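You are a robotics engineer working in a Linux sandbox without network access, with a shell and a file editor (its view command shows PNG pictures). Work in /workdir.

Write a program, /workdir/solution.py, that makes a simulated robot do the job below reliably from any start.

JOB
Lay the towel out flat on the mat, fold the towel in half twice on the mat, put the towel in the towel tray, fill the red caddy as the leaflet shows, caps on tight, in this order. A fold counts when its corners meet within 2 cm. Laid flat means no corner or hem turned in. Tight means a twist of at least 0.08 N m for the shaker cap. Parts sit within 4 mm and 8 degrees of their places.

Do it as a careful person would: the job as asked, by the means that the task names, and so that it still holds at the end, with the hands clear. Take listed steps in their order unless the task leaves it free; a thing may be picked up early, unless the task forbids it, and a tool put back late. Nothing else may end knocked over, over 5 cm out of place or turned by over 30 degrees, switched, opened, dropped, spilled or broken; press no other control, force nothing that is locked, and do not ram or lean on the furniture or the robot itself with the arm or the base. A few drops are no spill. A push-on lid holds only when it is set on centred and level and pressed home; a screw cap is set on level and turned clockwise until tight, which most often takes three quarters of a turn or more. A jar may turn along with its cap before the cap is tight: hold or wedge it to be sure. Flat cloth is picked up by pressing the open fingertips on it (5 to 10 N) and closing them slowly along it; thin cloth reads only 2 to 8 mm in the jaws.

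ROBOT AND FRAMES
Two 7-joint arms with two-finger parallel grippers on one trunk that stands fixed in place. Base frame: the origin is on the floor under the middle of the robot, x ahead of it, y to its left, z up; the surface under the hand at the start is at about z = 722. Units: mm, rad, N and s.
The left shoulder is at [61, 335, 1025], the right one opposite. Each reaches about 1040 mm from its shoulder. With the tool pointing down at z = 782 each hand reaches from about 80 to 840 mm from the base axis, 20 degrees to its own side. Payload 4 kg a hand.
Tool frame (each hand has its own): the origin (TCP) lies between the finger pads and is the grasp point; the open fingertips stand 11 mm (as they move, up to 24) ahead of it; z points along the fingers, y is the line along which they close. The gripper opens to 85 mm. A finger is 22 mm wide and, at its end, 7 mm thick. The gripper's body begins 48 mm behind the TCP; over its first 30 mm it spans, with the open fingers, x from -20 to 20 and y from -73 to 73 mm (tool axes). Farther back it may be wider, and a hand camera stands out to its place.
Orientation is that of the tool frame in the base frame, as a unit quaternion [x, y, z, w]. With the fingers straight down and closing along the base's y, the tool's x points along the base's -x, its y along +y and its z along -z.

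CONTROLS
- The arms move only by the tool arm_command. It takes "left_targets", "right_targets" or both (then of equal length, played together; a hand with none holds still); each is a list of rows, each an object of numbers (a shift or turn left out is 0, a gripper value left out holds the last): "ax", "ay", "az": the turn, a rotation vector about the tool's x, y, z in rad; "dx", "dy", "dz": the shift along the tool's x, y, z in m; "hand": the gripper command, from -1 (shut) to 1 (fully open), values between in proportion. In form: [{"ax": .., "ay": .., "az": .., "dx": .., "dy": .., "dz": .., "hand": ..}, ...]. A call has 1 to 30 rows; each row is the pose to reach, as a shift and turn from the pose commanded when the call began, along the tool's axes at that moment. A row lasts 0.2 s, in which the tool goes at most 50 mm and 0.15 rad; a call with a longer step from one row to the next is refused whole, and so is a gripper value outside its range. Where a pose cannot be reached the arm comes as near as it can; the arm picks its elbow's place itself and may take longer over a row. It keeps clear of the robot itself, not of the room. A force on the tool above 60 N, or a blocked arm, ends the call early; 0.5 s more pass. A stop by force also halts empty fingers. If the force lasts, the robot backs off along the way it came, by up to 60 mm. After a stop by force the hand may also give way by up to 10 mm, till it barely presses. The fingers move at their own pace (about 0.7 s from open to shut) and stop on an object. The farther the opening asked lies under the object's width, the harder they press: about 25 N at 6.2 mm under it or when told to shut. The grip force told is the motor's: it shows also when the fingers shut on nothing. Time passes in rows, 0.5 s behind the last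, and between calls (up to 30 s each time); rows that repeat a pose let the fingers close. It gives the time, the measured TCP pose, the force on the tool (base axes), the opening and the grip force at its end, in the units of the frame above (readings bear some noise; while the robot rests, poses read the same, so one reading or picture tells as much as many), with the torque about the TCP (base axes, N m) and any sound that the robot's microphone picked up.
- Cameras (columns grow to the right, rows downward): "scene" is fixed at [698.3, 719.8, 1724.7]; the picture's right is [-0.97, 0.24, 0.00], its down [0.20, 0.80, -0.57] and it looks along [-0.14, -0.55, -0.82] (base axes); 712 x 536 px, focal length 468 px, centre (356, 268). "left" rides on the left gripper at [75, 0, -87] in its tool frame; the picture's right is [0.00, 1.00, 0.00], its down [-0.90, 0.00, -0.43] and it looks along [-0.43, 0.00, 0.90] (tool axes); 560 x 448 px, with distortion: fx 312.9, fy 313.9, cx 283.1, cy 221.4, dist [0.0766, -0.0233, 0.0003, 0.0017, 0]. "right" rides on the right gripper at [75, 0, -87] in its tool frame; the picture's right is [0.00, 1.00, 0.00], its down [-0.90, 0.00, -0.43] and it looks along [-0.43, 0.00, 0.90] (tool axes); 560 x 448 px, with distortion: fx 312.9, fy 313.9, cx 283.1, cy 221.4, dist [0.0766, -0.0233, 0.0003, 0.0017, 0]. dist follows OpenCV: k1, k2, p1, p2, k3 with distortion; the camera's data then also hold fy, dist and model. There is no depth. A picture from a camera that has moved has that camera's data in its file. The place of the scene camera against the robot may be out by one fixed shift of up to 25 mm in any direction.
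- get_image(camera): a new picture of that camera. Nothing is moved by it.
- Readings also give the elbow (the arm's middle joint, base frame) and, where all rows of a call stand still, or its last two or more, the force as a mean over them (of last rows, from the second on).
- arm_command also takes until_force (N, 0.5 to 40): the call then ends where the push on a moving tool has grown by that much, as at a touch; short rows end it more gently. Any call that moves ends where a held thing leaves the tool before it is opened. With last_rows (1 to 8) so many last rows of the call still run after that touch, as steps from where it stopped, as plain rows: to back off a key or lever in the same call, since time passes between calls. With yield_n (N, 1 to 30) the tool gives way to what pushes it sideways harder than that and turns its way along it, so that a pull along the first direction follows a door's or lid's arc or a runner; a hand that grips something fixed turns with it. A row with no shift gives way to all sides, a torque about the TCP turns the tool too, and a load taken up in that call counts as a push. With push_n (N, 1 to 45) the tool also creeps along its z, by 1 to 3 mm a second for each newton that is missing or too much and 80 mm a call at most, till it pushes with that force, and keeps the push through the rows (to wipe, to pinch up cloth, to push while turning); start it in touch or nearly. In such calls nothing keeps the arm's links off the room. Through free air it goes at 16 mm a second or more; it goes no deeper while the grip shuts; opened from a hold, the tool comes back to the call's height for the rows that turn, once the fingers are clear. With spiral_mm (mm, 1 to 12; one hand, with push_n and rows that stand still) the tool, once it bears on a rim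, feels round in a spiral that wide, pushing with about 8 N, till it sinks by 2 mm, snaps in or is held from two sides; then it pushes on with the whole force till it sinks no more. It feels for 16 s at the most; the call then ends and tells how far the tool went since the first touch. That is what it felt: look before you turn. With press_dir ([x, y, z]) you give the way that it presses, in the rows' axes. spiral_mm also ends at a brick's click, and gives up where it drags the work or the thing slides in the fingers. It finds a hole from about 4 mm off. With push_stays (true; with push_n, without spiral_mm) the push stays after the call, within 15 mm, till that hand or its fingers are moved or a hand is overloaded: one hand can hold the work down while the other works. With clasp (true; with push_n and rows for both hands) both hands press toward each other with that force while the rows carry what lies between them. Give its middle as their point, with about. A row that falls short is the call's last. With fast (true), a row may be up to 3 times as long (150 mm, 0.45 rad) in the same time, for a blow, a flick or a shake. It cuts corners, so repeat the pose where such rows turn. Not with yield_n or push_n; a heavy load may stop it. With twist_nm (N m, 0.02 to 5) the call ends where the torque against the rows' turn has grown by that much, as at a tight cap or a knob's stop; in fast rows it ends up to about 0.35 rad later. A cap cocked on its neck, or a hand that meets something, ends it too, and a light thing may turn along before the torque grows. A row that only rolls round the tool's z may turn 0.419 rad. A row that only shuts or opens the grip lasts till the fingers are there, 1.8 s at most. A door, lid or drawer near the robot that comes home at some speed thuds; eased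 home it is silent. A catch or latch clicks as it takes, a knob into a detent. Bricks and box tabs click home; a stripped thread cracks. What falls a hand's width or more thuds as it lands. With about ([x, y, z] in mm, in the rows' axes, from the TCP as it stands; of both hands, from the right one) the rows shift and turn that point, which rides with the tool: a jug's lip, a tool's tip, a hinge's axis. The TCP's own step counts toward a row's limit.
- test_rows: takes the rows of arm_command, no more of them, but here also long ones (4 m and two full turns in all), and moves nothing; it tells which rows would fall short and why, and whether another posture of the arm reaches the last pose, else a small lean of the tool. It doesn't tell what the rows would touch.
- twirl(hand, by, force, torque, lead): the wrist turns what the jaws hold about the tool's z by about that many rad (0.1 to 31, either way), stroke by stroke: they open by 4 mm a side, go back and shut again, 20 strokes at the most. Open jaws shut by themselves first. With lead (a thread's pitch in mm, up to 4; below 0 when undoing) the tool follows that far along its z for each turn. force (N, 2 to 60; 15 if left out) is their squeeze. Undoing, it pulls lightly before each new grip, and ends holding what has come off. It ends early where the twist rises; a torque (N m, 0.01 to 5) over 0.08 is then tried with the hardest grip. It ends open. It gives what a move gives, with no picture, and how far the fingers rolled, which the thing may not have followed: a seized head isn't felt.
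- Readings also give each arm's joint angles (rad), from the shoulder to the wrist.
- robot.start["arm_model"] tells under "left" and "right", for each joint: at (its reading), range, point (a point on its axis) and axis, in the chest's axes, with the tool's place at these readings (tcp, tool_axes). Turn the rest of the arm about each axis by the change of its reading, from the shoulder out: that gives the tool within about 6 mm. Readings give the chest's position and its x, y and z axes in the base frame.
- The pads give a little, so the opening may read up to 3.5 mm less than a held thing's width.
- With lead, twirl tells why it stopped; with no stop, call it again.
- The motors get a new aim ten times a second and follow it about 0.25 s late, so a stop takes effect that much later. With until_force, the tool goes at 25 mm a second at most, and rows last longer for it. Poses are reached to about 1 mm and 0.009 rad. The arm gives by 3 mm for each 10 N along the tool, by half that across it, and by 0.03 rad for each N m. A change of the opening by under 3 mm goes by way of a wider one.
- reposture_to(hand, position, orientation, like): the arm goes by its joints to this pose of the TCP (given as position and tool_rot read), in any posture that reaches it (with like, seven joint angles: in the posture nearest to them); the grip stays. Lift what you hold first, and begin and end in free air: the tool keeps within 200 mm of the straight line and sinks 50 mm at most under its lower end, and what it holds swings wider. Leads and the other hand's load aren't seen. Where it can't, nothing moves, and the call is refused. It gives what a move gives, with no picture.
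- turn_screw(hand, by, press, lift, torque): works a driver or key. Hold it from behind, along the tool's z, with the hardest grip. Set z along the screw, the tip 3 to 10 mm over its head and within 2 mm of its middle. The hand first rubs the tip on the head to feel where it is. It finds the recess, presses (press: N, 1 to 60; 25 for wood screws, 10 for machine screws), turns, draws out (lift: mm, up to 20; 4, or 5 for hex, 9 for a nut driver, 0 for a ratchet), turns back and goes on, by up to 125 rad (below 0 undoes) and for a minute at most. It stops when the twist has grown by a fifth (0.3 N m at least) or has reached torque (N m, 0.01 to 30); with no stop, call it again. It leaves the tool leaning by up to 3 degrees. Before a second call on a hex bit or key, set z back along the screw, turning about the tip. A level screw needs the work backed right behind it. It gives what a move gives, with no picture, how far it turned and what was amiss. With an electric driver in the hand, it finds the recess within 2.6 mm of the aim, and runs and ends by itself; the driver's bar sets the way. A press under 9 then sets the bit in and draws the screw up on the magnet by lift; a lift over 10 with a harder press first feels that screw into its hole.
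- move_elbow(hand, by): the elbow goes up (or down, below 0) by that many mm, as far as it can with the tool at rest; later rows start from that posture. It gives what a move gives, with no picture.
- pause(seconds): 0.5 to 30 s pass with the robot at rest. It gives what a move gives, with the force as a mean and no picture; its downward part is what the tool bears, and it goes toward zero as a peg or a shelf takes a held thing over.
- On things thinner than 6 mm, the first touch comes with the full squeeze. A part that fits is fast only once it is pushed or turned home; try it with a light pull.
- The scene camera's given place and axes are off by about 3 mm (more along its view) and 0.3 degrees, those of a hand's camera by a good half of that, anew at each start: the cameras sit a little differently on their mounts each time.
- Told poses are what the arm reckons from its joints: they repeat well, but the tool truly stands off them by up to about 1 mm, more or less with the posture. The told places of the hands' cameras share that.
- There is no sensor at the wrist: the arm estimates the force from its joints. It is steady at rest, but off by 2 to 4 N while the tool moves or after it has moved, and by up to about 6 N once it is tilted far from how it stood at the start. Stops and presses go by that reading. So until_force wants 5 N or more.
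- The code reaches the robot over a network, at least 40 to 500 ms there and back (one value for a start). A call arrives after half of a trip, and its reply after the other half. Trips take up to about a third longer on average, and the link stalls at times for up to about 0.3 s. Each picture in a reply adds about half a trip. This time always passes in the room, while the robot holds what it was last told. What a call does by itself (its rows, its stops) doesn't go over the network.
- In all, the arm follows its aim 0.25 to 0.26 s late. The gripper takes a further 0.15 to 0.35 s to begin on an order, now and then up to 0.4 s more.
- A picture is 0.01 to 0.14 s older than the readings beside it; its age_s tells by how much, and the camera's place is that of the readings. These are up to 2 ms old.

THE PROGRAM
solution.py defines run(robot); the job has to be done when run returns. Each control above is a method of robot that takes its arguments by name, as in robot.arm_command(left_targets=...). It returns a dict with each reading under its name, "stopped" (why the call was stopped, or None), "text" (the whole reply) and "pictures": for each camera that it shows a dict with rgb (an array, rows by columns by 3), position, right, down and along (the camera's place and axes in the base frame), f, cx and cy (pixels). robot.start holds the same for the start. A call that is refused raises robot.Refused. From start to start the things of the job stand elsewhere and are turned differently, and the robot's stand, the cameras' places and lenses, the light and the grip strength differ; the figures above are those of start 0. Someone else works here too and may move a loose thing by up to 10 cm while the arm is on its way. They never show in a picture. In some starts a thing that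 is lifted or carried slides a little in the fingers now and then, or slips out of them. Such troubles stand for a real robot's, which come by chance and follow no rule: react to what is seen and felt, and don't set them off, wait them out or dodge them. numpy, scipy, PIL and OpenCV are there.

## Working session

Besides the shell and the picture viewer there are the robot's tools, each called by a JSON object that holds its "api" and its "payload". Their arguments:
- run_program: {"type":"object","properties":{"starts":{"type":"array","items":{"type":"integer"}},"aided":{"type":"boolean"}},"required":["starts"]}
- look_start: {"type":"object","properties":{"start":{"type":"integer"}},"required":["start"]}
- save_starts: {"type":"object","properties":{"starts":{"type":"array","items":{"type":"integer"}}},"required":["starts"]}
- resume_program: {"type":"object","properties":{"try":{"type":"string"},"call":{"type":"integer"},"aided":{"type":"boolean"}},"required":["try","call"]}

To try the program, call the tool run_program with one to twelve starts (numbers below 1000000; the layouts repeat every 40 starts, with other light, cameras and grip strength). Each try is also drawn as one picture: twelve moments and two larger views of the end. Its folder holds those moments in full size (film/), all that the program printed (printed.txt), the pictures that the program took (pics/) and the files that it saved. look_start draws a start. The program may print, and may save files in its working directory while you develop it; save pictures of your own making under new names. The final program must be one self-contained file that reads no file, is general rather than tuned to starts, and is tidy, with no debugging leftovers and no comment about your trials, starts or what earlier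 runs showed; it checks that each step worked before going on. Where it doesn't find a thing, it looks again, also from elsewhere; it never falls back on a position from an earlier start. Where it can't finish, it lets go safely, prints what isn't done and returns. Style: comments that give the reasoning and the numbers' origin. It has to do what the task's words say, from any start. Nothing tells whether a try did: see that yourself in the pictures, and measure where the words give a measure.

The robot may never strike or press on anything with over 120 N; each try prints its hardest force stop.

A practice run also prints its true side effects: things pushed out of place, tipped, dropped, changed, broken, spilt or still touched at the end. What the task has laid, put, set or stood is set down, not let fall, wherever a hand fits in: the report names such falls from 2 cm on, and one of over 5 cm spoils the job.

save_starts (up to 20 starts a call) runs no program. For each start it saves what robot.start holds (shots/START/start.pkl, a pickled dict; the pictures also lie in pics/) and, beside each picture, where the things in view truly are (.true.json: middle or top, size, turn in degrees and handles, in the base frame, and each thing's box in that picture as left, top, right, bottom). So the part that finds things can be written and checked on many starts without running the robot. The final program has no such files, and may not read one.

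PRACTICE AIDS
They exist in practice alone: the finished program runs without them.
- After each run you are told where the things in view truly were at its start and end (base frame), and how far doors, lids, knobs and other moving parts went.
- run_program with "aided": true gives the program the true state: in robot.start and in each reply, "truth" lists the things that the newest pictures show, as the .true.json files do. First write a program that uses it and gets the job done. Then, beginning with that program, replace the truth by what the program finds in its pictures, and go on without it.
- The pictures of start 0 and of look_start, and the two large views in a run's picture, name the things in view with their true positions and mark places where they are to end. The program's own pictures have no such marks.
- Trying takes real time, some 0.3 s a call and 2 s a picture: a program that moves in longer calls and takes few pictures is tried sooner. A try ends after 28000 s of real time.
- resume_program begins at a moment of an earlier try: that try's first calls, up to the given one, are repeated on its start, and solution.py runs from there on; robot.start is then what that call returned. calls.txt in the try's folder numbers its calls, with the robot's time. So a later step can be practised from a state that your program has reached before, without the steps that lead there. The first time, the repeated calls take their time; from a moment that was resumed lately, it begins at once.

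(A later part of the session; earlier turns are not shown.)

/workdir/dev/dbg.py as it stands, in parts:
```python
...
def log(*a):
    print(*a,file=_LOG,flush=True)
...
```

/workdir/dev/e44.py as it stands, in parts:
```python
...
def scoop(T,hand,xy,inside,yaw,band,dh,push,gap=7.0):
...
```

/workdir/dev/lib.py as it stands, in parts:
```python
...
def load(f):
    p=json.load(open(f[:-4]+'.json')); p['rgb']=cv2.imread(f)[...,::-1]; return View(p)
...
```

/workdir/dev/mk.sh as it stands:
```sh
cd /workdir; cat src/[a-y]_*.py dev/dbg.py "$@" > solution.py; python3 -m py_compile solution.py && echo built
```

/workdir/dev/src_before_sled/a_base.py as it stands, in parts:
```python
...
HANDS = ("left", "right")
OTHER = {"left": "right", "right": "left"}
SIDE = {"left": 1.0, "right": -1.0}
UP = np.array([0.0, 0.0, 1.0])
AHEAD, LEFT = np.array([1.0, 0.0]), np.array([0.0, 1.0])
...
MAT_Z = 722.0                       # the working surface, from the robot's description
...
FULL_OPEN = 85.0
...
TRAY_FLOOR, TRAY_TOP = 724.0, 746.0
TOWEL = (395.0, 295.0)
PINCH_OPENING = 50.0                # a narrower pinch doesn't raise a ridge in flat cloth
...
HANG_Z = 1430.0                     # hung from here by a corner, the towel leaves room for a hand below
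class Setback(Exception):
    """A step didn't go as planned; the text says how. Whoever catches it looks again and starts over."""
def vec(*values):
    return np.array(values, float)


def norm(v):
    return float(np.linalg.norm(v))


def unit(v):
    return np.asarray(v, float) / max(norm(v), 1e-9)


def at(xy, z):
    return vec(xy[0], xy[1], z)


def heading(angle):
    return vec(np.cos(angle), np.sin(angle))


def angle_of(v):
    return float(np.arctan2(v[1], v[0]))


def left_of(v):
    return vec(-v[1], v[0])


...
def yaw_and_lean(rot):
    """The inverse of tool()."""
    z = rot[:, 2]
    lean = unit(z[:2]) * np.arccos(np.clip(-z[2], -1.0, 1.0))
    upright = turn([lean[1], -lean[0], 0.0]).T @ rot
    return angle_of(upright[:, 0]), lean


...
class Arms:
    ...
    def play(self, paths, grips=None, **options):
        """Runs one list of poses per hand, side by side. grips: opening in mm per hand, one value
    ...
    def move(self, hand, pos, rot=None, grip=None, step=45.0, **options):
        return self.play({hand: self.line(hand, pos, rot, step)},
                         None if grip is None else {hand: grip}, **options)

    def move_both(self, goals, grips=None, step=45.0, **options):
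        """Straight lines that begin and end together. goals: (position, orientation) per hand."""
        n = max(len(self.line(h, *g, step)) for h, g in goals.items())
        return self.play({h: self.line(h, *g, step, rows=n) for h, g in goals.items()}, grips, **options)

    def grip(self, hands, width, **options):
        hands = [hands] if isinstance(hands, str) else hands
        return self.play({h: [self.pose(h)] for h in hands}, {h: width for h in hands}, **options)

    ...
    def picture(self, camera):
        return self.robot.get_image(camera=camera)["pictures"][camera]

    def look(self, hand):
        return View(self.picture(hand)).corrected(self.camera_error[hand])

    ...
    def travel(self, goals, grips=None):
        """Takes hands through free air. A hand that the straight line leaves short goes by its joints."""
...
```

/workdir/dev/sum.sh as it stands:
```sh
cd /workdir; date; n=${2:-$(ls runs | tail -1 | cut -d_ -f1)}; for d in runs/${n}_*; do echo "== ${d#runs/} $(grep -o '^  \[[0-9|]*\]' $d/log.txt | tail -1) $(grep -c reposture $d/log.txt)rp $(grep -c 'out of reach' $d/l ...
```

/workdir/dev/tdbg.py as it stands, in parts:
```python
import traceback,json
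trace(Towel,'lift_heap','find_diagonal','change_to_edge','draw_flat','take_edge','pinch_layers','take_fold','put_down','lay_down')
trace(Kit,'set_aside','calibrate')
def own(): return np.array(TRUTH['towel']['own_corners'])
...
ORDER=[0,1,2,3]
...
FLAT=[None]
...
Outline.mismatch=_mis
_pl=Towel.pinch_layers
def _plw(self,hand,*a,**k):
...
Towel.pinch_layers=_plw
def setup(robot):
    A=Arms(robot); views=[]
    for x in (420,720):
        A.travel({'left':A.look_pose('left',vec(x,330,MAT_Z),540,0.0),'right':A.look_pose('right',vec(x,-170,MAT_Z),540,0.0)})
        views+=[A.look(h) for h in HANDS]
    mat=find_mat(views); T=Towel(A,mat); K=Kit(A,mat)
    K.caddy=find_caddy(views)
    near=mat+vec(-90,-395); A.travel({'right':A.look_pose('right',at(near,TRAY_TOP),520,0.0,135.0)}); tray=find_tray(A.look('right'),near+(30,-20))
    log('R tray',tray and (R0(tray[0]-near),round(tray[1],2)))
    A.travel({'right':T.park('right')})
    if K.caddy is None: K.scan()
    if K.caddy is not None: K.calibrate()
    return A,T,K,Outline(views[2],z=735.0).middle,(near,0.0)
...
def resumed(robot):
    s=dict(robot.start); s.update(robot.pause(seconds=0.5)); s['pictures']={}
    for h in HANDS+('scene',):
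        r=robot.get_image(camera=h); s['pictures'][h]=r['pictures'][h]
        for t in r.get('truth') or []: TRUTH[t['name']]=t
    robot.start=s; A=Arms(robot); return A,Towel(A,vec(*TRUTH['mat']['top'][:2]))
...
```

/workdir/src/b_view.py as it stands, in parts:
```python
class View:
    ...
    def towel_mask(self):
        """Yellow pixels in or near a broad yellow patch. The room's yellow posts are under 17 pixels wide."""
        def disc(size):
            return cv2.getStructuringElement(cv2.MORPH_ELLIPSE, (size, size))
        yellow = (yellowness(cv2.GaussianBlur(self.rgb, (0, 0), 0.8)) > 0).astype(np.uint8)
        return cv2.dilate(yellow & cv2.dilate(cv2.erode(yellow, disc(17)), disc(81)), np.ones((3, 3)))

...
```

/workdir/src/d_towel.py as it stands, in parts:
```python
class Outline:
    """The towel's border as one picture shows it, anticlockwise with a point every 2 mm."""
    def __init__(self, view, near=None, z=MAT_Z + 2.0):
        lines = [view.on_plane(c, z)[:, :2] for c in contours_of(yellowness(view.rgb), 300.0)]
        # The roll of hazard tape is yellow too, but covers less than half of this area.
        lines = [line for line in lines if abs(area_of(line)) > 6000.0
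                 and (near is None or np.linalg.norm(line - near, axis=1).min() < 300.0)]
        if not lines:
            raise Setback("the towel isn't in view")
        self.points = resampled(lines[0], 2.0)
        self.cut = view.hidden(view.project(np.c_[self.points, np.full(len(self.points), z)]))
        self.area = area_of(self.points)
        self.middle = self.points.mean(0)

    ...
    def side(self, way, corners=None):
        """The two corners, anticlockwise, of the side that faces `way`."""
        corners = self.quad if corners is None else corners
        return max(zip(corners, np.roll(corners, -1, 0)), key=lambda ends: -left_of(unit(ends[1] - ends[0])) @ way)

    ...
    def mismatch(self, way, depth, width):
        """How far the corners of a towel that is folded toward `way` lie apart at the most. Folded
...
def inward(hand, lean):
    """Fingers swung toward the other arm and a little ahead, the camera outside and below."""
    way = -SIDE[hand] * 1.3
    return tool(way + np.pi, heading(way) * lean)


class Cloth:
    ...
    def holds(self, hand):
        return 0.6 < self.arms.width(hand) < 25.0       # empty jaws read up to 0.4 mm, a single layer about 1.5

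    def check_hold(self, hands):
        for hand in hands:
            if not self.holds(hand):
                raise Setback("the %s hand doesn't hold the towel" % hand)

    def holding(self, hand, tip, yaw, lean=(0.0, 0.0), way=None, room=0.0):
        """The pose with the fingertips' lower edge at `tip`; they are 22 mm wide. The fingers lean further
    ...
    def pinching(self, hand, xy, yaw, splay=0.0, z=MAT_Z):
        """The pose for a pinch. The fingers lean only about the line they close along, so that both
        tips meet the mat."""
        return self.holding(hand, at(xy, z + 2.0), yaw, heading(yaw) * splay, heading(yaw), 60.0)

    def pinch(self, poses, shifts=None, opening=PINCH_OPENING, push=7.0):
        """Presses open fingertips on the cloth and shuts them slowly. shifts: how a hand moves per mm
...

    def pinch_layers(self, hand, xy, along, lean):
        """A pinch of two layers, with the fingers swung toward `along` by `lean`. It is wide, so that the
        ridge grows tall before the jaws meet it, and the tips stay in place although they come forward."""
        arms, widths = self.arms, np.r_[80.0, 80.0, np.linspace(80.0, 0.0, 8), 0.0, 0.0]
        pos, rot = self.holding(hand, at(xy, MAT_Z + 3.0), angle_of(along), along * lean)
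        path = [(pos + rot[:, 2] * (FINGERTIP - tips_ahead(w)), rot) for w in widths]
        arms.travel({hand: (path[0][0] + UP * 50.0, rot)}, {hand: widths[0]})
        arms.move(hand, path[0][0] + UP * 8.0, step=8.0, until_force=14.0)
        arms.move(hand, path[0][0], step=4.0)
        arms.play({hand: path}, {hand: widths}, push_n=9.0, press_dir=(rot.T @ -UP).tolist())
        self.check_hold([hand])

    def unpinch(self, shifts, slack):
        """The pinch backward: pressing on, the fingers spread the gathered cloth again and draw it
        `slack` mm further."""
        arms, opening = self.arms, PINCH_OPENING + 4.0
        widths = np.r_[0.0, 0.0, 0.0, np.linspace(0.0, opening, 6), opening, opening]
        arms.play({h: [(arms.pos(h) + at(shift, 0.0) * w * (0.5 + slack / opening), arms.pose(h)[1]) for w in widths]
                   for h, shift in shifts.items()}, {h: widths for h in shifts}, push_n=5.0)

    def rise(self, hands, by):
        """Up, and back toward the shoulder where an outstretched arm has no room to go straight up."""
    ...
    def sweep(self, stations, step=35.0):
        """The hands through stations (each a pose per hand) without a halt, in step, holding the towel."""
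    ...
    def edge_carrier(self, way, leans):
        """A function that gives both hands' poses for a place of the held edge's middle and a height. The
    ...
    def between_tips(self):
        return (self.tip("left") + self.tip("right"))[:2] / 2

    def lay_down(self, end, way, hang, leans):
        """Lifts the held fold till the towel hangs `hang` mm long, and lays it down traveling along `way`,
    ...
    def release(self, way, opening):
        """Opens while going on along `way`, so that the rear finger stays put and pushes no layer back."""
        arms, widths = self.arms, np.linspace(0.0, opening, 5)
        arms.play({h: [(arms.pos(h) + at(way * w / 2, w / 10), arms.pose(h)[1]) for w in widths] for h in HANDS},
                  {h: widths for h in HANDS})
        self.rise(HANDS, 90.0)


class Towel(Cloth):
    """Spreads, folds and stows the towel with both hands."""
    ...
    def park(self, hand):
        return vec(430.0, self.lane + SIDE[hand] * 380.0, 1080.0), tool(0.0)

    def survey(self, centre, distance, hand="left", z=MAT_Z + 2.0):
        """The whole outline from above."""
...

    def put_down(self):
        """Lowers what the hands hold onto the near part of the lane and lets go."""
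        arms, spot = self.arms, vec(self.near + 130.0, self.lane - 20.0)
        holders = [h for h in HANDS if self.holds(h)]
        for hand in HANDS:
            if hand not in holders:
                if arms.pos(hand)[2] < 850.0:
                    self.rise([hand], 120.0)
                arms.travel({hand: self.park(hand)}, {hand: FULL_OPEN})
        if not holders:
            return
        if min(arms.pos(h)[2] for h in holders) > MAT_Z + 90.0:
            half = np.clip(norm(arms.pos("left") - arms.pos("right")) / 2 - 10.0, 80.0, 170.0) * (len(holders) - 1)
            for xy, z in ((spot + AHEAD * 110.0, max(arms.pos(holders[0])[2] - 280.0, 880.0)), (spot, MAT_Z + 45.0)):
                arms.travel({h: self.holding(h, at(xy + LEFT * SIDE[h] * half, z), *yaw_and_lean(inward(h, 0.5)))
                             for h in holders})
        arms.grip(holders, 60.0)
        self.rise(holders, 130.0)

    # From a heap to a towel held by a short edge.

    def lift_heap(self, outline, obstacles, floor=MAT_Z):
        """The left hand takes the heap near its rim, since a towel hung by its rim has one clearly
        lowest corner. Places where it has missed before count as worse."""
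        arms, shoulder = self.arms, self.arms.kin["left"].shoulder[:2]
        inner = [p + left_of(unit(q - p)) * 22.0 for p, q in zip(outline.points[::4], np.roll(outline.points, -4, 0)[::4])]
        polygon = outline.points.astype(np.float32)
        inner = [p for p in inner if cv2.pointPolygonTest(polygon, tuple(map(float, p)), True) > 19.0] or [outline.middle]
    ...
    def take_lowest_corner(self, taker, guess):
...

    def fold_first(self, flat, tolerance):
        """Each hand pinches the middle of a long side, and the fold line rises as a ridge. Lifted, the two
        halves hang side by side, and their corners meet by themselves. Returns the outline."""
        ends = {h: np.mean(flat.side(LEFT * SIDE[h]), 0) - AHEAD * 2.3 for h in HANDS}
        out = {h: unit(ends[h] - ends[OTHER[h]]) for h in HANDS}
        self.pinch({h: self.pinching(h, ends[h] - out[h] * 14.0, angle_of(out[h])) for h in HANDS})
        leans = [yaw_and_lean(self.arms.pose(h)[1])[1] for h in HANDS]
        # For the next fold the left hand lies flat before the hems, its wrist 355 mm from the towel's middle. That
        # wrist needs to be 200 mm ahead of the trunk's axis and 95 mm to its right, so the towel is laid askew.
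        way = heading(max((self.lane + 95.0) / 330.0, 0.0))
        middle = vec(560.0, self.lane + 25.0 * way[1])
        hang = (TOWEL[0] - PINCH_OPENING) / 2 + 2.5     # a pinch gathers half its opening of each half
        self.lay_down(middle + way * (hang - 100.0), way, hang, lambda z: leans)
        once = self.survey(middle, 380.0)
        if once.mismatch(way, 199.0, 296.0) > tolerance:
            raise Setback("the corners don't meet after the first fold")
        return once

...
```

{"api": "resume_program", "payload": {"try": "073_start11", "call": 109, "aided": true}}

```text
start 11: the program ran to its end; ended at 323 s after 34 calls; force stops 0; side effects: none; picture: runs/099_start11/film.png
truly, at the start (base frame, mm): towel middle [863.0, 188.0, 739.0], its own corners [[804.0, 228.0, 723.0], [902.0, 251.0, 723.0], [947.0, 176.0, 742.0], [773.0, 44.0, 723.0]], 32% lying open; mat top [650.0, 5.0, 722.0], turned -90.0 degrees; tray top [560.0, -390.0, 724.0], turned -90.0 degrees; spill kit caddy middle [519.0, 466.0, 736.0], turned 103.0 degrees; absorber bottle middle [742.0, 518.0, 757.0], turned -65.0 degrees; eyewash bottle middle [848.0, 284.0, 757.0], turned -98.0 degrees; bag roll middle [770.0, 390.0, 755.0], turned -46.0 degrees; test strip tube middle [666.0, 463.0, 750.0], turned 137.0 degrees; hazard tape middle [600.0, 139.0, 731.0], turned -51.0 degrees; glove pack middle [704.0, 329.0, 750.0], turned -14.0 degrees; shaker cap middle [668.0, 522.0, 727.0], turned -147.0 degrees; dust cap middle [436.0, 205.0, 732.0], turned -81.0 degrees
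truly, at the end (base frame, mm): towel middle [555.0, -9.0, 726.0], its own corners [[460.0, 61.0, 726.0], [458.0, 60.0, 730.0], [459.0, 50.0, 730.0], [464.0, 63.0, 723.0]], 27% lying open; mat top [650.0, 5.0, 722.0], turned -90.0 degrees; tray top [560.0, -390.0, 724.0], turned -90.0 degrees; spill kit caddy middle [519.0, 466.0, 736.0], turned 103.0 degrees; absorber bottle middle [742.0, 518.0, 757.0], turned -65.0 degrees; eyewash bottle middle [848.0, 284.0, 757.0], turned -98.0 degrees; bag roll middle [770.0, 390.0, 755.0], turned -46.0 degrees; test strip tube middle [666.0, 463.0, 750.0], turned 137.0 degrees; hazard tape middle [600.0, 139.0, 731.0], turned -51.0 degrees; glove pack middle [704.0, 329.0, 750.0], turned -14.0 degrees; shaker cap middle [668.0, 522.0, 727.0], turned -147.0 degrees; dust cap middle [436.0, 205.0, 732.0], turned -81.0 degrees; towel tray middle [560.0, -390.0, 735.0], turned -90.0 degrees; lockout padlock middle [490.0, -743.0, 755.0], turned -8.0 degrees
```

{"api": "resume_program", "payload": {"try": "073_start11", "call": 109, "aided": true}}

```text
start 11: the program ran to its end; ended at 325 s after 34 calls; force stops 0; side effects: none; picture: runs/100_start11/film.png
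truly, at the start (base frame, mm): towel middle [863.0, 188.0, 739.0], its own corners [[804.0, 228.0, 723.0], [902.0, 251.0, 723.0], [947.0, 176.0, 742.0], [773.0, 44.0, 723.0]], 32% lying open; mat top [650.0, 5.0, 722.0], turned -90.0 degrees; tray top [560.0, -390.0, 724.0], turned -90.0 degrees; spill kit caddy middle [519.0, 466.0, 736.0], turned 103.0 degrees; absorber bottle middle [742.0, 518.0, 757.0], turned -65.0 degrees; eyewash bottle middle [848.0, 284.0, 757.0], turned -98.0 degrees; bag roll middle [770.0, 390.0, 755.0], turned -46.0 degrees; test strip tube middle [666.0, 463.0, 750.0], turned 137.0 degrees; hazard tape middle [600.0, 139.0, 731.0], turned -51.0 degrees; glove pack middle [704.0, 329.0, 750.0], turned -14.0 degrees; shaker cap middle [668.0, 522.0, 727.0], turned -147.0 degrees; dust cap middle [436.0, 205.0, 732.0], turned -81.0 degrees
truly, at the end (base frame, mm): towel middle [545.0, -12.0, 726.0], its own corners [[455.0, 66.0, 726.0], [451.0, 56.0, 736.0], [448.0, 45.0, 735.0], [460.0, 68.0, 723.0]], 27% lying open; mat top [650.0, 5.0, 722.0], turned -90.0 degrees; tray top [560.0, -390.0, 724.0], turned -90.0 degrees; spill kit caddy middle [519.0, 466.0, 736.0], turned 103.0 degrees; absorber bottle middle [742.0, 518.0, 757.0], turned -65.0 degrees; eyewash bottle middle [848.0, 284.0, 757.0], turned -98.0 degrees; bag roll middle [770.0, 390.0, 755.0], turned -46.0 degrees; test strip tube middle [666.0, 463.0, 750.0], turned 137.0 degrees; hazard tape middle [600.0, 139.0, 731.0], turned -51.0 degrees; glove pack middle [704.0, 329.0, 750.0], turned -14.0 degrees; shaker cap middle [668.0, 522.0, 727.0], turned -147.0 degrees; dust cap middle [436.0, 205.0, 732.0], turned -81.0 degrees; towel tray middle [560.0, -390.0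, 735.0], turned -90.0 degrees; lockout padlock middle [490.0, -743.0, 755.0], turned -8.0 degrees
```

```bash
cd /workdir; for n in 099 100; do bash dev/sum.sh '^R' $n 200; done
```

```text
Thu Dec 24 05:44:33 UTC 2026
== 099_start11   [320|127] 0rp 0oor
R variant 0
R L tip [474,-198,723] [[460,-201,6],[465,-201,1],[458,58,1],[453,56,3]] top 19 [7.8,85.1]
R rel tip [478,34,849] [[466,47,26],[469,39,27],[463,61,1],[459,59,3]] top 27 [39.6,39.6]
R regrasp tip [468,37,736] [[468,40,28],[469,39,26],[464,62,1],[460,59,7]] top 28 [2.2,39.6]
R back tip [470,-42,766] [[469,-32,53],[470,-34,53],[463,60,1],[458,58,3]] top 53 [1.9,39.6]
R down tip [467,40,742] [[467,49,30],[468,48,29],[464,63,1],[460,61,3]] top 30 [1.9,39.6]
R end tip [467,81,815] [[458,60,8],[459,50,8],[464,63,1],[460,61,4]] top 17 [20.4,39.6]
R seen 330 [202,203,150,151] 16 [[-2,2],[-1,-8],[4,4],[0,2]] dz 7 top 17
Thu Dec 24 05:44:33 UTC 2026
== 100_start11   [322|138] 0rp 0oor
R variant 1
R L tip [475,-196,724] [[460,-199,5],[464,-199,1],[457,57,1],[453,55,3]] top 22 [5.9,85.1]
R rel tip [478,31,849] [[460,47,26],[459,38,25],[458,63,1],[453,62,3]] top 26 [40.3,40.0]
R regrasp tip [470,36,738] [[462,38,29],[459,37,25],[458,64,1],[454,63,4]] top 29 [2.2,40.0]
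R back tip [469,-22,779] [[460,-10,63],[458,-12,62],[457,63,1],[453,61,3]] top 66 [2.2,40.0]
R down tip [467,40,741] [[459,49,29],[456,47,27],[459,67,1],[455,66,3]] top 29 [2.2,40.0]
R end tip [468,82,814] [[451,56,14],[448,45,13],[460,68,1],[455,66,4]] top 18 [20.0,40.0]
R seen 330 [208,202,150,155] 29 [[-2,-3],[-6,-14],[6,9],[2,7]] dz 13 top 18
```

```bash
cd /workdir; bash dev/sum.sh '^R (flat|SETB|mat)' 073 110 | sed 's/^R //; s/ err.*//; s/the towel//' | awk '/^==/{printf "\n%s\n",$0;next}{printf "%s | ",$0}' | sed 's/flat //g'
```

```text
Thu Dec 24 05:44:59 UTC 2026 | 
== 073_start11   [353|668] 0rp 0oor
mat [651,4] | [388,394,279,293] [21,3] 0.923 0.96 27 | [395,395,294,292] [2,3] 0.965 1.0 7 | 
== 073_start13   [199|458] 1rp 5oor
mat [498,6] | SETBACK 's third corner isn't in view | SETBACK the fingers met something hard above  | SETBACK the fingers met something hard above  | SETBACK the fingers met something hard above  | 
== 073_start14   [578|1136] 0rp 0oor
mat [600,105] | [222,306,327,325] [18,19] 0.7 0.74 33 | SETBACK  doesn't lie | [365,394,287,291] [9,9] 0.912 0.96 17 | [392,393,293,287] [4,9] 0.947 0.99 9 | [393,393,289,295] [6,7] 0.953 1.0 7 | [398,371,291,290] [9,5] 0.923 0.97 19 | [394,397,289,294] [6,5] 0.957 1.0 8 | 
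== 073_start17   [482|1010] 1rp 3oor
mat [549,6] | [345,380,252,299] [26,7] 0.831 0.86 21 | [390,396,257,301] [6,6] 0.908 0.94 18 | SETBACK  doesn't lie | [377,394,263,278] [22,14] 0.874 0.9 29 | [386,399,292,295] [5,4] 0.961 0.99 8 | 
== 073_start19   [447|845] 0rp 0oor
mat [600,8] | [346,394,289,292] [15,2] 0.886 0.93 29 | [359,387,286,280] [10,12] 0.869 0.91 30 | [392,391,293,289] [3,6] 0.946 0.99 8 | 
== 073_start22   [320|609] 0rp 0oor
mat [598,9] | [351,386,276,294] [17,2] 0.875 0.91 22 | [393,393,291,291] [4,4] 0.953 0.99 8 | 
== 073_start28   [486|955] 0rp 0oor
mat [598,4] | SETBACK the right hand doesn't hold  | [379,393,285,294] [9,9] 0.932 0.97 18 | [379,396,281,291] [5,6] 0.922 0.97 12 | [390,398,290,294] [6,5] 0.96 1.0 13 | 
== 073_start30   [394|687] 1rp 3oor
mat [602,54] | SETBACK the arms stopped short with  | [391,385,261,205] [8,5] 0.75 0.77 21 | [392,398,297,294] [4,3] 0.97 1.0 9 | 
== 073_start31   [552|1185] 0rp 0oor
mat [651,56] | [372,283,238,209] [27,20] 0.585 0.61 52 | SETBACK  doesn't lie | [346,302,176,246] [22,16] 0.548 0.58 33 | SETBACK  doesn't lie | [390,302,263,244] [26,23] 0.706 0.73 29 | SETBACK  doesn't lie | [313,330,244,296] [21,7] 0.722 0.75 33 | SETBACK  doesn't lie | 
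== 073_start32   [1030|1852] 0rp 2oor
mat [650,106] | [396,355,245,273] [9,11] 0.802 0.83 28 | SETBACK  doesn't lie | [385,396,291,294] [7,4] 0.95 0.98 13 | [392,391,295,290] [5,9] 0.951 0.98 12 | [396,394,294,293] [5,7] 0.96 0.99 11 | [397,396,294,293] [7,3] 0.966 1.0 11 | [397,397,292,296] [7,5] 0.968 1.0 12 | [398,391,294,291] [6,8] 0.952 0.98 13 | [400,392,290,296] [8,9] 0.96 0.99 15 | SETBACK  doesn't lie | SETBACK 's third corner isn't in view | [392,384,257,256] [16,10] 0.824 0.84 19 | [393,396,291,298] [15,3] 0.964 0.99 15 | [396,394,295,291] [14,6] 0.959 0.98 15 | [390,400,296,273] [8,15] 0.928 0.96 26 | [396,397,291,296] [4,5] 0.967 0.99 9 | 
== 073_start38   [612|1183] 2rp 2oor
mat [500,56] | [371,389,295,280] [9,19] 0.901 0.94 22 | [394,392,291,292] [2,2] 0.955 0.99 9 | SETBACK the arms stopped short with  | SETBACK the right hand can't reach  at [454.  80. 724.] | [383,386,258,245] [7,4] 0.806 0.83 27 | [390,395,293,295] [6,2] 0.959 1.0 16 | 
== 073_start9   [713|1574] 0rp 0oor
mat [603,8] | [380,390,289,290] [5,3] 0.931 0.97 9 | [394,393,292,290] [2,7] 0.95 0.99 8 | SETBACK the left hand doesn't hold  | SETBACK the right hand doesn't hold  | SETBACK 's third corner isn't in view | [346,270,244,190] [23,16] 0.547 0.57 43 | SETBACK  doesn't lie | 
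```

```bash
cd /workdir; grep -n -B14 -A14 "third corner" runs/073_start13/log.txt | cut -c1-190 | head -40; grep -B3 "stopped short\|can't reach" runs/073_start3[08]/log.txt | cut -c1-260; python3 - <<'E'
from PIL import Image
import glob
f=sorted(glob.glob('runs/073_start13/film/*'))
print(len(f))
W=Image.new('RGB',(1500,376))
for i,m in enumerate([f[6],f[7],f[10]]): W.paste(Image.open(m).resize((500,376)),(500*i,0))
W.save('/tmp/m.png')
E
```

```text
62-  [94|199] n4 l [607,115,982]>[607,114,982] w84.8 F[-3,-1,1]  
63-  pic 21 left T [[636,-94,942],[634,-97,1037],[596,-70,1431],[591,-111,1153]] 0.09 1431.0
64-  [97|203] n8 l [639,-93,957]>[640,-93,957] w84.8 F[-2,-2,2]  
65-  [99|207] n1 l [640,-93,957]>[640,-93,958] w6.0 F[-3,-2,2]  ['stopped in row 1 (left hand): the held thing left the tool; the commanded pose is now the measured one']
66-  [101|217] n9 l [550,143,1220]>[550,141,1219] w4.8 F[-1,-6,1] r [550,-316,1220]>[549,-315,1220] w2.0 F[0,3,0]  
67-  [103|225] n5 l [550,174,1220]>[548,160,1220] w4.8 F[-1,-8,1] r [550,-346,1220]>[549,-333,1221] w2.0 F[1,6,0] {'until_force': 6.0} ["stopped in row 5 (right hand): the force on the tool 
68-< find_diagonal 486.5
69-> change_to_edge 486.5
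70-  [105|230] n6 l [630,137,1000]>[632,136,1002] w4.4 F[-2,-5,1] r [630,-350,1000]>[630,-354,1000] w2.0 F[1,5,1]  
71-  [108|241] n13 l [380,137,840]>[380,138,839] w4.4 F[0,-5,-1] r [380,-350,795]>[379,-350,795] w2.0 F[1,4,1]  
72-  [110|247] n1 r [379,-350,795]>[378,-350,795] w50.1 F[0,1,-1]  
73-  [112|251] n3 r [378,-350,925]>[380,-351,925] w50.1 F[0,1,-1]  
74-  [116|263] n19 r [492,-53,920]>[493,-53,920] w85.2 F[0,0,0]  
75-  pic 22 right T [[378,169,832],[348,125,723],[364,-191,724],[318,26,740]] 0.22 898.0
76:R SETBACK the towel's third corner isn't in view
77-> put_down
78-  [120|274] n10 r [430,-466,1080]>[429,-466,1080] w85.2 F[-1,1,0]  
79-  [122|282] n7 l [554,-95,906]>[554,-95,905] w4.0 F[0,-1,0]  
80-  [123|288] n4 l [444,-95,793]>[443,-96,794] w4.0 F[-1,-2,1]  
81-  [125|294] n1 l [443,-96,794]>[444,-96,795] w59.5 F[-1,-2,2]  
82-  [126|298] n3 l [444,-96,925]>[443,-96,924] w59.5 F[-1,-3,0]  
83-< put_down None
84-  [133|312] n26 l [508,-28,1056]>[508,-29,1056] w85.2 F[-1,-1,1] r [430,-466,1080]>[429,-468,1080] w85.2 F[0,1,1]  
85-  pic 23 left T [[573,-36,1063],[586,-26,915],[368,-87,723],[559,-25,723]] 0.12 1107.0
86-  [136|319] n10 l [514,178,1126]>[514,177,1126] w85.2 F[1,-1,0] r [430,-466,1080]>[430,-466,1080] w85.2 F[0,1,0]  
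87-  pic 24 left T [[543,231,1130],[560,184,983],[488,125,732],[534,196,776]] 0.09 1177.0
88-  [139|325] n7 l [261,338,1196]>[261,338,1198] w85.2 F[0,-1,0] r [430,-466,1080]>[430,-467,1080] w85.2 F[-1,0,-1]  
89-  pic 25 left T [[269,400,1203],[304,363,1055],[287,296,805],[280,338,848]] 0.09 1249.0
90-R seen 420 [475, 590, 505, 336] d3 [61, 157, 210, 259, 361, 412] d2 [43, 106] 0.09 527
runs/073_start30/log.txt-  [40|33] n2 l [684,142,748]>[684,142,748] w60.4 F[0,0,1]  
runs/073_start30/log.txt-  [49|56] n10 l [684,142,748]>[686,142,749] w2.8 F[1,1,7] {'push_n': 7.0} 
runs/073_start30/log.txt-  [51|60] n14 l [674,101,1206]>[687,140,804] w0.0 F[-1,0,5]  ['stopped in row 3 (left hand): the held thing left the tool; the commanded pose is now the measured one']
runs/073_start30/log.txt:R SETBACK the arms stopped short with the towel
--
runs/073_start38/log.txt-  [213|392] n10 l [503,82,748]>[504,81,748] w7.3 F[-2,3,8] r [515,-182,748]>[516,-181,748] w2.9 F[0,1,7] {'push_n': 7.0} 
runs/073_start38/log.txt-> lay_down [633.8, -19.5] [1.0, 0.2] 175.0
runs/073_start38/log.txt-  [215|396] n8 l [504,81,956]>[505,81,816] w0.0 F[1,-1,2] r [516,-181,956]>[517,-181,818] w2.9 F[2,2,4]  ['stopped in row 5 (left hand): the held thing left the tool; the commanded pose is now the measured one']
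runs/073_start38/log.txt:R SETBACK the arms stopped short with the towel
--
runs/073_start38/log.txt-  [300|558] n3 r [379,-308,924]>[380,-308,924] w50.4 F[1,-1,1]  
runs/073_start38/log.txt-  [304|566] n19 r [494,1,919]>[493,2,920] w85.1 F[0,0,-1]  
runs/073_start38/log.txt-  pic 39 right T [[473,-98,725],[371,-192,724],[490,67,724],[376,202,836]] 0.34 860.0
runs/073_start38/log.txt:R SETBACK the right hand can't reach the towel at [454.  80. 724.]
12
```

View /tmp/m.png

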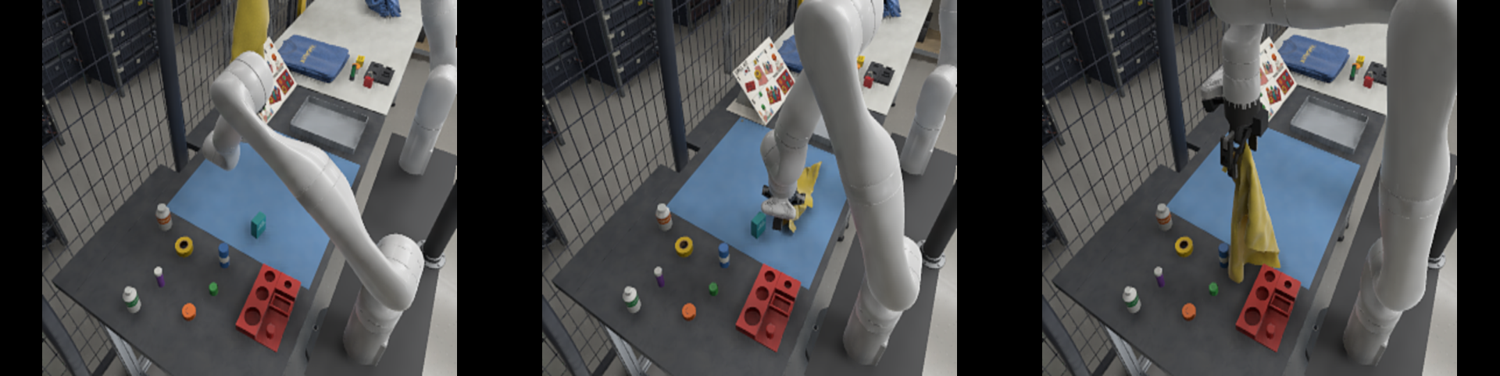

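```bash
cd /workdir; cp src/d_towel.py dev/old_towel3.py; python3 - <<'E'
import re
s=open('src/d_towel.py').read()
def cut(a,b,new):
    global s
    i=s.index(a); j=s.index(b,i) if b else len(s); s=s[:i]+new+s[j:]
cut("    def pinch_layers","    def unpinch",'''    def scoop(self, hand, xy, inside, yaw, band, gap, drop, push):
        """Takes all layers at the edge point xy. The inner finger pins them `band` mm inside. The outer one
        starts `gap` mm outside, stays `drop` mm lower so that it slides on the mat, and pushes them up."""
        arms, opening = self.arms, band + gap

        def pose(width):
            tip = at(xy + inside * (band - width / 2), MAT_Z + 2.0 + drop / 2)
            return self.holding(hand, tip, yaw, inside * min(drop / (width + 7.0), 0.18), heading(yaw), 60.0)
        pos, rot = pose(opening)
        arms.travel({hand: (pos + UP * 50.0, rot)}, {hand: opening})
        arms.move(hand, pos + UP * 7.0, step=8.0)
        arms.move(hand, pos, step=4.0)
        widths, z = np.r_[opening, opening, opening, np.linspace(opening, 0.0, 8), 0.0, 0.0], arms.pos(hand)[2]
        arms.play({hand: [(at(p, z), r) for p, r in map(pose, widths)]}, {hand: widths}, push_n=push)
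        self.check_hold([hand])

    def scoop_edge(self, near, far, yaws, leans, *how):
        """Both hands take the ends of the edge that faces the tray, one behind the other. The near
        hand goes first and then leans out of the other's way."""
        along = unit(far - near)
        for hand, xy, yaw, lean in zip(HANDS, (near + along * 17.0, far - along * 20.0), yaws, leans):
            self.scoop(hand, xy, left_of(along), angle_of(along) + yaw, *how)
            self.sweep([{hand: self.holding(hand, self.tip(hand) + UP * 7.0, angle_of(along) + yaw, lean)}])

''')
cut("    def put_down","    # From a heap",'''    def find(self, near):
        """The towel's outline, looked for first where it should be and then all over the table."""
        for spot in (near, self.place, self.mat + (150.0, 130.0), self.mat + (-90.0, -330.0), self.mat + (0.0, 350.0)):
            try:
                return self.survey(spot, 430.0, z=MAT_Z + 13.0)
            except Setback:
                continue
        raise Setback("the towel is nowhere on the table")

    def put_down(self):
        """Lowers what the hands hold onto the near part of the lane and lets go."""
        arms, spot = self.arms, vec(self.near + 150.0, self.lane - 20.0)
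        holders = [h for h in HANDS if self.holds(h)]
        if holders and min(arms.pos(h)[2] for h in holders) < MAT_Z + 90.0:
            arms.grip(holders, 50.0)
            holders = []
        for hand in HANDS:
            if hand not in holders:
                if arms.pos(hand)[2] < 850.0:
                    self.rise([hand], 130.0)
                arms.travel({hand: self.park(hand)}, {hand: FULL_OPEN})
        if holders:
            half = np.clip(norm(arms.pos("left") - arms.pos("right")) / 2 - 10.0, 80.0, 170.0) * (len(holders) - 1)
            for xy, z in ((spot + AHEAD * 110.0, max(arms.pos(holders[0])[2] - 280.0, 880.0)), (spot, MAT_Z + 45.0)):
                arms.travel({h: self.holding(h, at(xy + LEFT * SIDE[h] * half, z), *yaw_and_lean(inward(h, 0.5)))
                             for h in holders})
            arms.grip(holders, 60.0)
            self.rise(holders, 130.0)
        return holders

    def shed(self, hand):
        """Cloth can catch in a gripper's linkage and then hangs on with the jaws open. Held high, it
        fills that hand's picture. The other hand pulls it off."""
        arms, other = self.arms, OTHER[hand]
        arms.travel({hand: (at(self.hub, HANG_Z - 60.0), inward(hand, 1.2)), other: self.park(other)}, {h: FULL_OPEN for h in HANDS})
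        if arms.look(hand).towel_mask.mean() < 0.04:
            return
        arms.travel({hand: (at(self.hub, HANG_Z), inward(hand, 1.2))})
        self.take_lowest_corner(other, HANG_Z - 400.0)
        for width, force in ((300.0, 30.0), (640.0, 22.0)):
            arms.move_both({h: (at(self.hub + vec(-40.0, SIDE[h] * width / 2), 1240.0), inward(h, 1.3)) for h in HANDS},
                           step=20.0, until_force=force)
        arms.travel({other: (at(self.hub, 1280.0), inward(other, 1.2)), hand: self.park(hand)})
        self.put_down()

    def let_go(self):
        """After a setback: the towel on the table and both hands free of it."""
        for hand in self.put_down():
            self.shed(hand)

''')
cut("    def fold_first",None,'''    def fold_first(self, flat, x):
        """Each hand pinches the middle of a long side, and the fold line rises as a ridge. Lifted, the two
        halves hang side by side, and their corners meet by themselves. The towel's middle ends at this x.
        Returns the outline."""
        ends = {h: np.mean(flat.side(LEFT * SIDE[h]), 0) - AHEAD * 2.3 for h in HANDS}
        out = {h: unit(ends[h] - ends[OTHER[h]]) for h in HANDS}
        self.pinch({h: self.pinching(h, ends[h] - out[h] * 14.0, angle_of(out[h])) for h in HANDS})
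        leans = [yaw_and_lean(self.arms.pose(h)[1])[1] for h in HANDS]
        middle = vec(x, self.lane - 5.0)
        hang = (TOWEL[0] - PINCH_OPENING) / 2 + 2.5     # a pinch gathers half its opening of each half
        self.lay_down(middle + AHEAD * (hang - 100.0), AHEAD, hang, lambda z: leans)
        return self.survey(middle, 380.0)

    def fold_second(self, once):
        """The right half is laid over onto the left one, which stays put, so the fold ends facing the
        tray. Returns the outline."""
        band = 44.0     # on a narrower band the lower layer doesn't buckle and is left behind
        (near, far), (far_goal, near_goal) = once.side(-LEFT), once.side(LEFT)
        leans = (vec(0.3, -0.45), vec(-0.22, 0.0))
        self.scoop_edge(near, far, (0.0, 0.0), leans, band, 7.0, 2.2, 10.0)
        along = unit(far_goal - near_goal)
        way, station, start = left_of(along), self.edge_carrier(left_of(along), lambda z: leans), self.between_tips()
        # The grips have gathered a band's width. Let go, the near corner springs back by 5 mm.
        end = (near_goal + far_goal) / 2 + along * 4.0 - way * band
        self.sweep([station(start + (end - start) * share, z, share)
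                    for share, z in ((0.12, 40.0), (0.3, 68.0), (0.5, 80.0), (0.75, 62.0), (1.0, 30.0))], 20.0)
        self.release(way, 40.0)
        self.flatten_corner(near_goal + along * 14.0 - way * 21.0, along)
        return self.survey((near_goal + far_goal) / 2 - way * 75.0, 330.0)

    def flatten_corner(self, xy, along):
        """The grip has creased the two corners that it held, and they stand up about 25 mm at xy. They are
        taken as they stand, bent over the other way and laid down again."""
        arms, way = self.arms, left_of(along)

        def pose(back, z, lean):
            return {"left": self.holding("left", at(xy - way * back, MAT_Z + z), angle_of(along), -way * lean)}
        arms.travel({**pose(0.0, 70.0, 0.15), "right": self.park("right")}, {"left": 44.0})
        arms.move_both(pose(0.0, 13.0, 0.15), step=15.0)
        arms.grip("left", 0.0)
        if self.holds("left"):
            self.sweep([pose(24.0, 36.0, 0.5), pose(85.0, 44.0, 0.8), pose(24.0, 36.0, 0.8), pose(-3.0, 20.0, 0.75)], 15.0)
            # The lower finger slides out from under them.
            pos, rot = arms.pose("left")
            arms.play({"left": [(pos + at(way * out, up), rot) for out, up in ((2, 1), (3, 1), (5, 2), (6, 2), (18, 6), (30, 14))]},
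                      {"left": [5.0, 10.0, 15.0, 20.0]})
        self.rise(["left"], 90.0)

    # Into the tray.

    def stow(self, folded, tray):
        """Draws the towel by its fold, where all layers are joined, over the tray's rim like a sledge. It
        stays nearly level all the way, so its layers hardly slide. Returns its outline in the tray."""
        way, band = -left_of(heading(tray[1])), 26.0
        # The tray is 75 mm longer than the folded towel, so its far part does where the near one crowds the trunk.
        centre = tray[0] + left_of(way) * np.clip(450.0 - tray[0][0], 0.0, 18.0)
        leans = (vec(0.2, -0.6), vec(-0.15, 0.0))
        self.scoop_edge(*folded.side(-LEFT), (np.pi, 0.0), leans, band, 14.0, 8.0, 8.0)
        station = self.edge_carrier(way, lambda z: leans)
        # The rim stands 105 mm before the middle and 24 mm high; the fingertips pass 26 mm above it.
        self.sweep([station(self.between_tips() + way * 25.0, 25.0, 0.3), station(centre - way * 190.0, 35.0),
                    station(centre - way * 135.0, 50.0), station(centre - way * 80.0, 50.0),
                    station(centre + way * 5.0, 42.0), station(centre + way * (80.0 - band), 12.0)], 20.0)
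        self.release(way, 30.0)
        return self.survey(centre, 330.0, "right", TRAY_FLOOR + 4.0)
''')
open('src/d_towel.py','w').write(s)
t=open('dev/tdbg.py').read()
t=t.replace("'pinch_layers','take_fold','put_down'","'scoop','flatten_corner','shed','put_down'")
i=t.index("_pl=Towel.pinch_layers"); j=t.index("def setup")
t=t[:i]+'''_pl=Towel.scoop
def _plw(self,hand,*a,**k):
    _pl(self,hand,*a,**k); log('R w',hand,self.arms.width(hand))
Towel.scoop=_plw
'''+t[j:]
open('dev/tdbg.py','w').write(t)
E
cat > dev/e45.py <<'E'
def body(robot):
    A,T=resumed(robot); A.picture('left')
    T.let_go(); A.picture('left'); o=T.find(T.place)
E
grep -n "" runs/073_start13/calls.txt | sed -n '60,75p' | cut -c1-100; python3 dev/call.py 073_start13 'R SETBACK the towel.s third'; cat dev/call.py; bash dev/mk.sh dev/tdbg.py dev/e45.py
```

```text
60:60 103.3 s arm_command
61:61 105.1 s arm_command
62:62 108.3 s arm_command
63:63 110.3 s arm_command
64:64 111.5 s arm_command
65:65 116.0 s arm_command
66:66 116.1 s get_image
67:67 119.5 s arm_command
68:68 121.5 s arm_command
69:69 123.1 s arm_command
70:70 124.9 s arm_command
71:71 126.1 s arm_command
72:72 132.7 s arm_command
73:73 132.8 s get_image
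74:74 136.2 s arm_command
75:75 136.3 s get_image
(65, 116.0) R SETBACK the towel's third corner isn't in view
import sys,re
# call.py run regex : call numbers just before each log line matching regex
run,key=sys.argv[1],sys.argv[2]
calls=[]
for l in open(f'/workdir/runs/{run}/calls.txt'):
    m=re.match(r'\s*(\d+)\D+?([\d.]+) s',l) or re.match(r'\s*(\d+)\s+([\d.]+)',l)
    if m: calls.append((int(m.group(1)),float(m.group(2)),l))
moves=[c for c in calls if 'arm_command' in c[2]]
k=0
for l in open(f'/workdir/runs/{run}/log.txt'):
    m=re.match(r'  \[(\d+)\|',l)
    if m: t=float(m.group(1))
    elif re.search(key,l): print(min(moves,key=lambda c:abs(c[1]-t))[:2],l.strip()[:70])
built
```

```bash
cd /workdir; cat > dev/e45.py <<'E'
def body(robot):
    A,T=resumed(robot); A.picture('left')
    if T.holds('left'):
        T.let_go(); A.picture('left'); o=T.find(T.place); return
    ORDER[:]=json.load(open('/workdir/runs/073_start11/outl.json'))[-1]['order']; FLAT[0]=own()
    o=T.fold_second(Outline(A.look('left'))); o.mismatch(-LEFT,148.0,200.0)
    o=T.stow(o,(T.mat+(-90,-395),0.0)); o.mismatch(-LEFT,148.0,200.0)
E
bash dev/mk.sh dev/tdbg.py dev/e45.py
```

```text
built
```

{"api": "resume_program", "payload": {"try": "073_start11", "call": 109, "aided": true}}

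```text
start 11: the program ran to its end; ended at 364 s after 43 calls; force stops 0; side effects: none; picture: runs/101_start11/film.png
truly, at the start (base frame, mm): towel middle [863.0, 188.0, 739.0], its own corners [[804.0, 228.0, 723.0], [902.0, 251.0, 723.0], [947.0, 176.0, 742.0], [773.0, 44.0, 723.0]], 32% lying open; mat top [650.0, 5.0, 722.0], turned -90.0 degrees; tray top [560.0, -390.0, 724.0], turned -90.0 degrees; spill kit caddy middle [519.0, 466.0, 736.0], turned 103.0 degrees; absorber bottle middle [742.0, 518.0, 757.0], turned -65.0 degrees; eyewash bottle middle [848.0, 284.0, 757.0], turned -98.0 degrees; bag roll middle [770.0, 390.0, 755.0], turned -46.0 degrees; test strip tube middle [666.0, 463.0, 750.0], turned 137.0 degrees; hazard tape middle [600.0, 139.0, 731.0], turned -51.0 degrees; glove pack middle [704.0, 329.0, 750.0], turned -14.0 degrees; shaker cap middle [668.0, 522.0, 727.0], turned -147.0 degrees; dust cap middle [436.0, 205.0, 732.0], turned -81.0 degrees
truly, at the end (base frame, mm): towel middle [556.0, -394.0, 729.0], its own corners [[464.0, -321.0, 728.0], [452.0, -341.0, 729.0], [454.0, -338.0, 733.0], [468.0, -321.0, 725.0]], 27% lying open; mat top [650.0, 5.0, 722.0], turned -90.0 degrees; tray top [560.0, -390.0, 724.0], turned -90.0 degrees; spill kit caddy middle [519.0, 466.0, 736.0], turned 103.0 degrees; absorber bottle middle [742.0, 518.0, 757.0], turned -65.0 degrees; eyewash bottle middle [848.0, 284.0, 757.0], turned -98.0 degrees; bag roll middle [770.0, 390.0, 755.0], turned -46.0 degrees; test strip tube middle [666.0, 463.0, 750.0], turned 137.0 degrees; hazard tape middle [600.0, 139.0, 731.0], turned -51.0 degrees; glove pack middle [704.0, 329.0, 750.0], turned -14.0 degrees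; shaker cap middle [668.0, 522.0, 727.0], turned -147.0 degrees; dust cap middle [436.0, 205.0, 732.0], turned -81.0 degrees; towel tray middle [560.0, -390.0, 735.0], turned -90.0 degrees; leaflet middle [902.0, -416.0, 804.0], turned -89.0 degrees
```

{"api": "resume_program", "payload": {"try": "073_start13", "call": 66, "aided": true}}

```text
start 13: the program ran to its end; ended at 188 s after 38 calls; force stops 0; side effects: none; picture: runs/102_start13/film.png
truly, at the start (base frame, mm): towel middle [655.0, 200.0, 741.0], its own corners [[585.0, 239.0, 723.0], [691.0, 276.0, 726.0], [715.0, 212.0, 743.0], [595.0, 60.0, 723.0]], 29% lying open; mat top [500.0, 5.0, 722.0], turned -90.0 degrees; tray top [410.0, -390.0, 724.0], turned -90.0 degrees; spill kit caddy middle [309.0, 363.0, 736.0], turned -87.0 degrees; absorber bottle middle [727.0, 312.0, 757.0], turned 139.0 degrees; eyewash bottle middle [643.0, 549.0, 757.0], turned 50.0 degrees; bag roll middle [485.0, 322.0, 755.0], turned -156.0 degrees; test strip tube middle [615.0, 465.0, 750.0], turned 8.0 degrees; hazard tape middle [621.0, 346.0, 729.0], turned 171.0 degrees; glove pack middle [443.0, 182.0, 752.0], turned 169.0 degrees; shaker cap middle [498.0, 487.0, 727.0], turned -117.0 degrees; dust cap middle [470.0, 404.0, 730.0], turned -107.0 degrees
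truly, at the end (base frame, mm): towel middle [545.0, -82.0, 747.0], its own corners [[546.0, -29.0, 723.0], [627.0, -38.0, 723.0], [442.0, -121.0, 723.0], [570.0, -149.0, 723.0]], 17% lying open; mat top [500.0, 5.0, 722.0], turned -90.0 degrees; tray top [410.0, -390.0, 724.0], turned -90.0 degrees; spill kit caddy middle [309.0, 363.0, 736.0], turned -87.0 degrees; absorber bottle middle [727.0, 312.0, 757.0], turned 139.0 degrees; eyewash bottle middle [643.0, 549.0, 757.0], turned 50.0 degrees; bag roll middle [485.0, 322.0, 755.0], turned -156.0 degrees; test strip tube middle [615.0, 465.0, 750.0], turned 8.0 degrees; hazard tape middle [621.0, 346.0, 729.0], turned 171.0 degrees; glove pack middle [443.0, 182.0, 752.0], turned 169.0 degrees; shaker cap middle [498.0, 487.0, 727.0], turned -117.0 degrees; dust cap middle [470.0, 404.0, 730.0], turned -107.0 degrees; towel tray middle [410.0, -390.0, 735.0], turned -90.0 degrees; pocket lamp middle [423.0, -758.0, 753.0], turned -90.0 degrees; leaflet middle [746.0, -420.0, 804.0], turned -91.0 degrees; lockout padlock middle [340.0, -743.0, 755.0], turned -8.0 degrees
```

```bash
cd /workdir; bash dev/sum.sh '^R' 101 200; cut -c1-200 runs/102*/log.txt | tail -40
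```

```text
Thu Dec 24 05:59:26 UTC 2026
== 101_start11   [363|219] 0rp 0oor
R w left 5.2
R w right 8.5
R seen 330 [210,203,151,152] 24 [[-3,0],[-5,-12],[6,6],[2,6]] dz 12 top 19
R mis 15 [148,200]
R w left 5.5
R w right 5.5
R seen 330 [215,188,149,150] 26 [[-8,-11],[-6,-8],[8,9],[4,9]] dz 8 top 22
R mis 11 [148,200]
> put_down
  [120|253] n10 r [430,-468,1080]>[428,-467,1082] w85.2 F[0,0,-1]  
  [123|260] n7 l [574,-96,906]>[574,-96,906] w4.0 F[-1,-2,0]  
  [124|265] n4 l [464,-96,793]>[464,-97,794] w4.0 F[0,-2,2]  
  [126|270] n1 l [464,-97,794]>[464,-97,794] w59.5 F[0,-2,2]  
  [127|274] n3 l [464,-97,924]>[464,-97,924] w59.5 F[-1,-2,2]  
< put_down ['left']
> shed left
  [130|280] n11 l [590,-88,1370]>[590,-88,1370] w85.2 F[-2,-2,2] r [430,-468,1080]>[430,-467,1081] w85.2 F[-1,1,-1]  
  pic 2 left T [[552,-54,1330],[521,-50,1265],[594,-150,1006],[565,-132,1078]] 0.08 1405.0
  [131|285] n2 l [590,-88,1430]>[590,-88,1430] w85.2 F[-2,-2,1]  
  [137|294] n23 r [539,-270,1100]>[540,-271,1099] w85.2 F[0,-1,-2]  
  pic 3 right T [[552,-54,1390],[517,-49,1326],[591,-145,1066],[566,-121,1138]] 0.08 1465.0
  [138|299] n2 r [607,-289,1100]>[607,-288,1100] w85.2 F[2,0,-2]  
  pic 4 right T [[552,-54,1390],[517,-49,1327],[591,-145,1066],[566,-121,1138]] 0.08 1465.0
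  [140|303] n4 r [472,-251,1100]>[472,-251,1101] w85.2 F[2,0,-1]  
  pic 5 right T [[552,-54,1390],[517,-49,1326],[591,-144,1066],[566,-121,1138]] 0.08 1465.0
  [141|308] n2 r [539,-270,1134]>[540,-270,1134] w85.2 F[1,0,-2]  
  pic 6 right T [[552,-54,1391],[517,-49,1326],[591,-145,1066],[566,-122,1138]] 0.08 1465.0
  [142|311] n2 r [607,-289,1134]>[607,-289,1134] w85.2 F[2,1,-1]  
  pic 7 right T [[552,-54,1391],[517,-49,1327],[590,-145,1066],[565,-122,1138]] 0.08 1465.0
  [144|315] n4 r [472,-251,1134]>[472,-251,1134] w85.2 F[2,1,-3]  
  pic 8 right T [[552,-54,1390],[517,-49,1326],[591,-144,1066],[566,-121,1138]] 0.08 1465.0
  [147|323] n8 r [591,-138,1086]>[590,-137,1086] w85.2 F[2,0,-2]  
  [153|334] n1 r [590,-137,1086]>[591,-138,1086] w2.3 F[1,-1,-3]  
  [163|361] n13 l [550,62,1240]>[550,62,1239] w85.2 F[-2,-2,3] r [550,-238,1240]>[549,-238,1240] w2.3 F[2,0,-3] {'until_force': 30.0} 
  [172|383] n9 l [550,232,1240]>[550,232,1240] w85.2 F[-2,-2,3] r [550,-408,1240]>[551,-406,1242] w2.3 F[0,-1,-3] {'until_force': 22.0} 
  [176|393] n21 r [590,-88,1280]>[589,-87,1278] w2.3 F[1,-1,-1] l [430,292,1080]>[430,293,1080] w85.2 F[0,-2,1]  
> put_down
  [177|395] n1 l [430,292,1080]>[430,292,1080] w85.2 F[0,-1,1]  
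  [179|399] n6 r [574,-119,1024]>[573,-120,1024] w2.3 F[1,0,1]  
  [181|405] n6 r [464,-119,793]>[465,-120,794] w2.3 F[1,0,0]  
  [182|408] n1 r [465,-120,794]>[465,-120,794] w60.5 F[1,0,-2]  
  [184|410] n3 r [465,-120,924]>[464,-120,924] w60.5 F[1,1,-2]  
< put_down ['right']
< shed None
  pic 9 left T [[546,-29,723],[627,-38,723],[442,-121,723],[570,-149,723]] 0.17 807.0
  [188|412] n16 l [515,-28,1066]>[514,-29,1067] w85.2 F[0,-1,0] r [430,-468,1080]>[431,-468,1081] w85.2 F[-1,1,0]  
  pic 10 left T [[546,-29,723],[627,-38,723],[442,-121,723],[570,-149,723]] 0.17 807.0
R seen 430 [179, 145, 110, 179] d3 [81, 122, 125, 131, 139, 203] d2 [122, 203] 0.17 85
```

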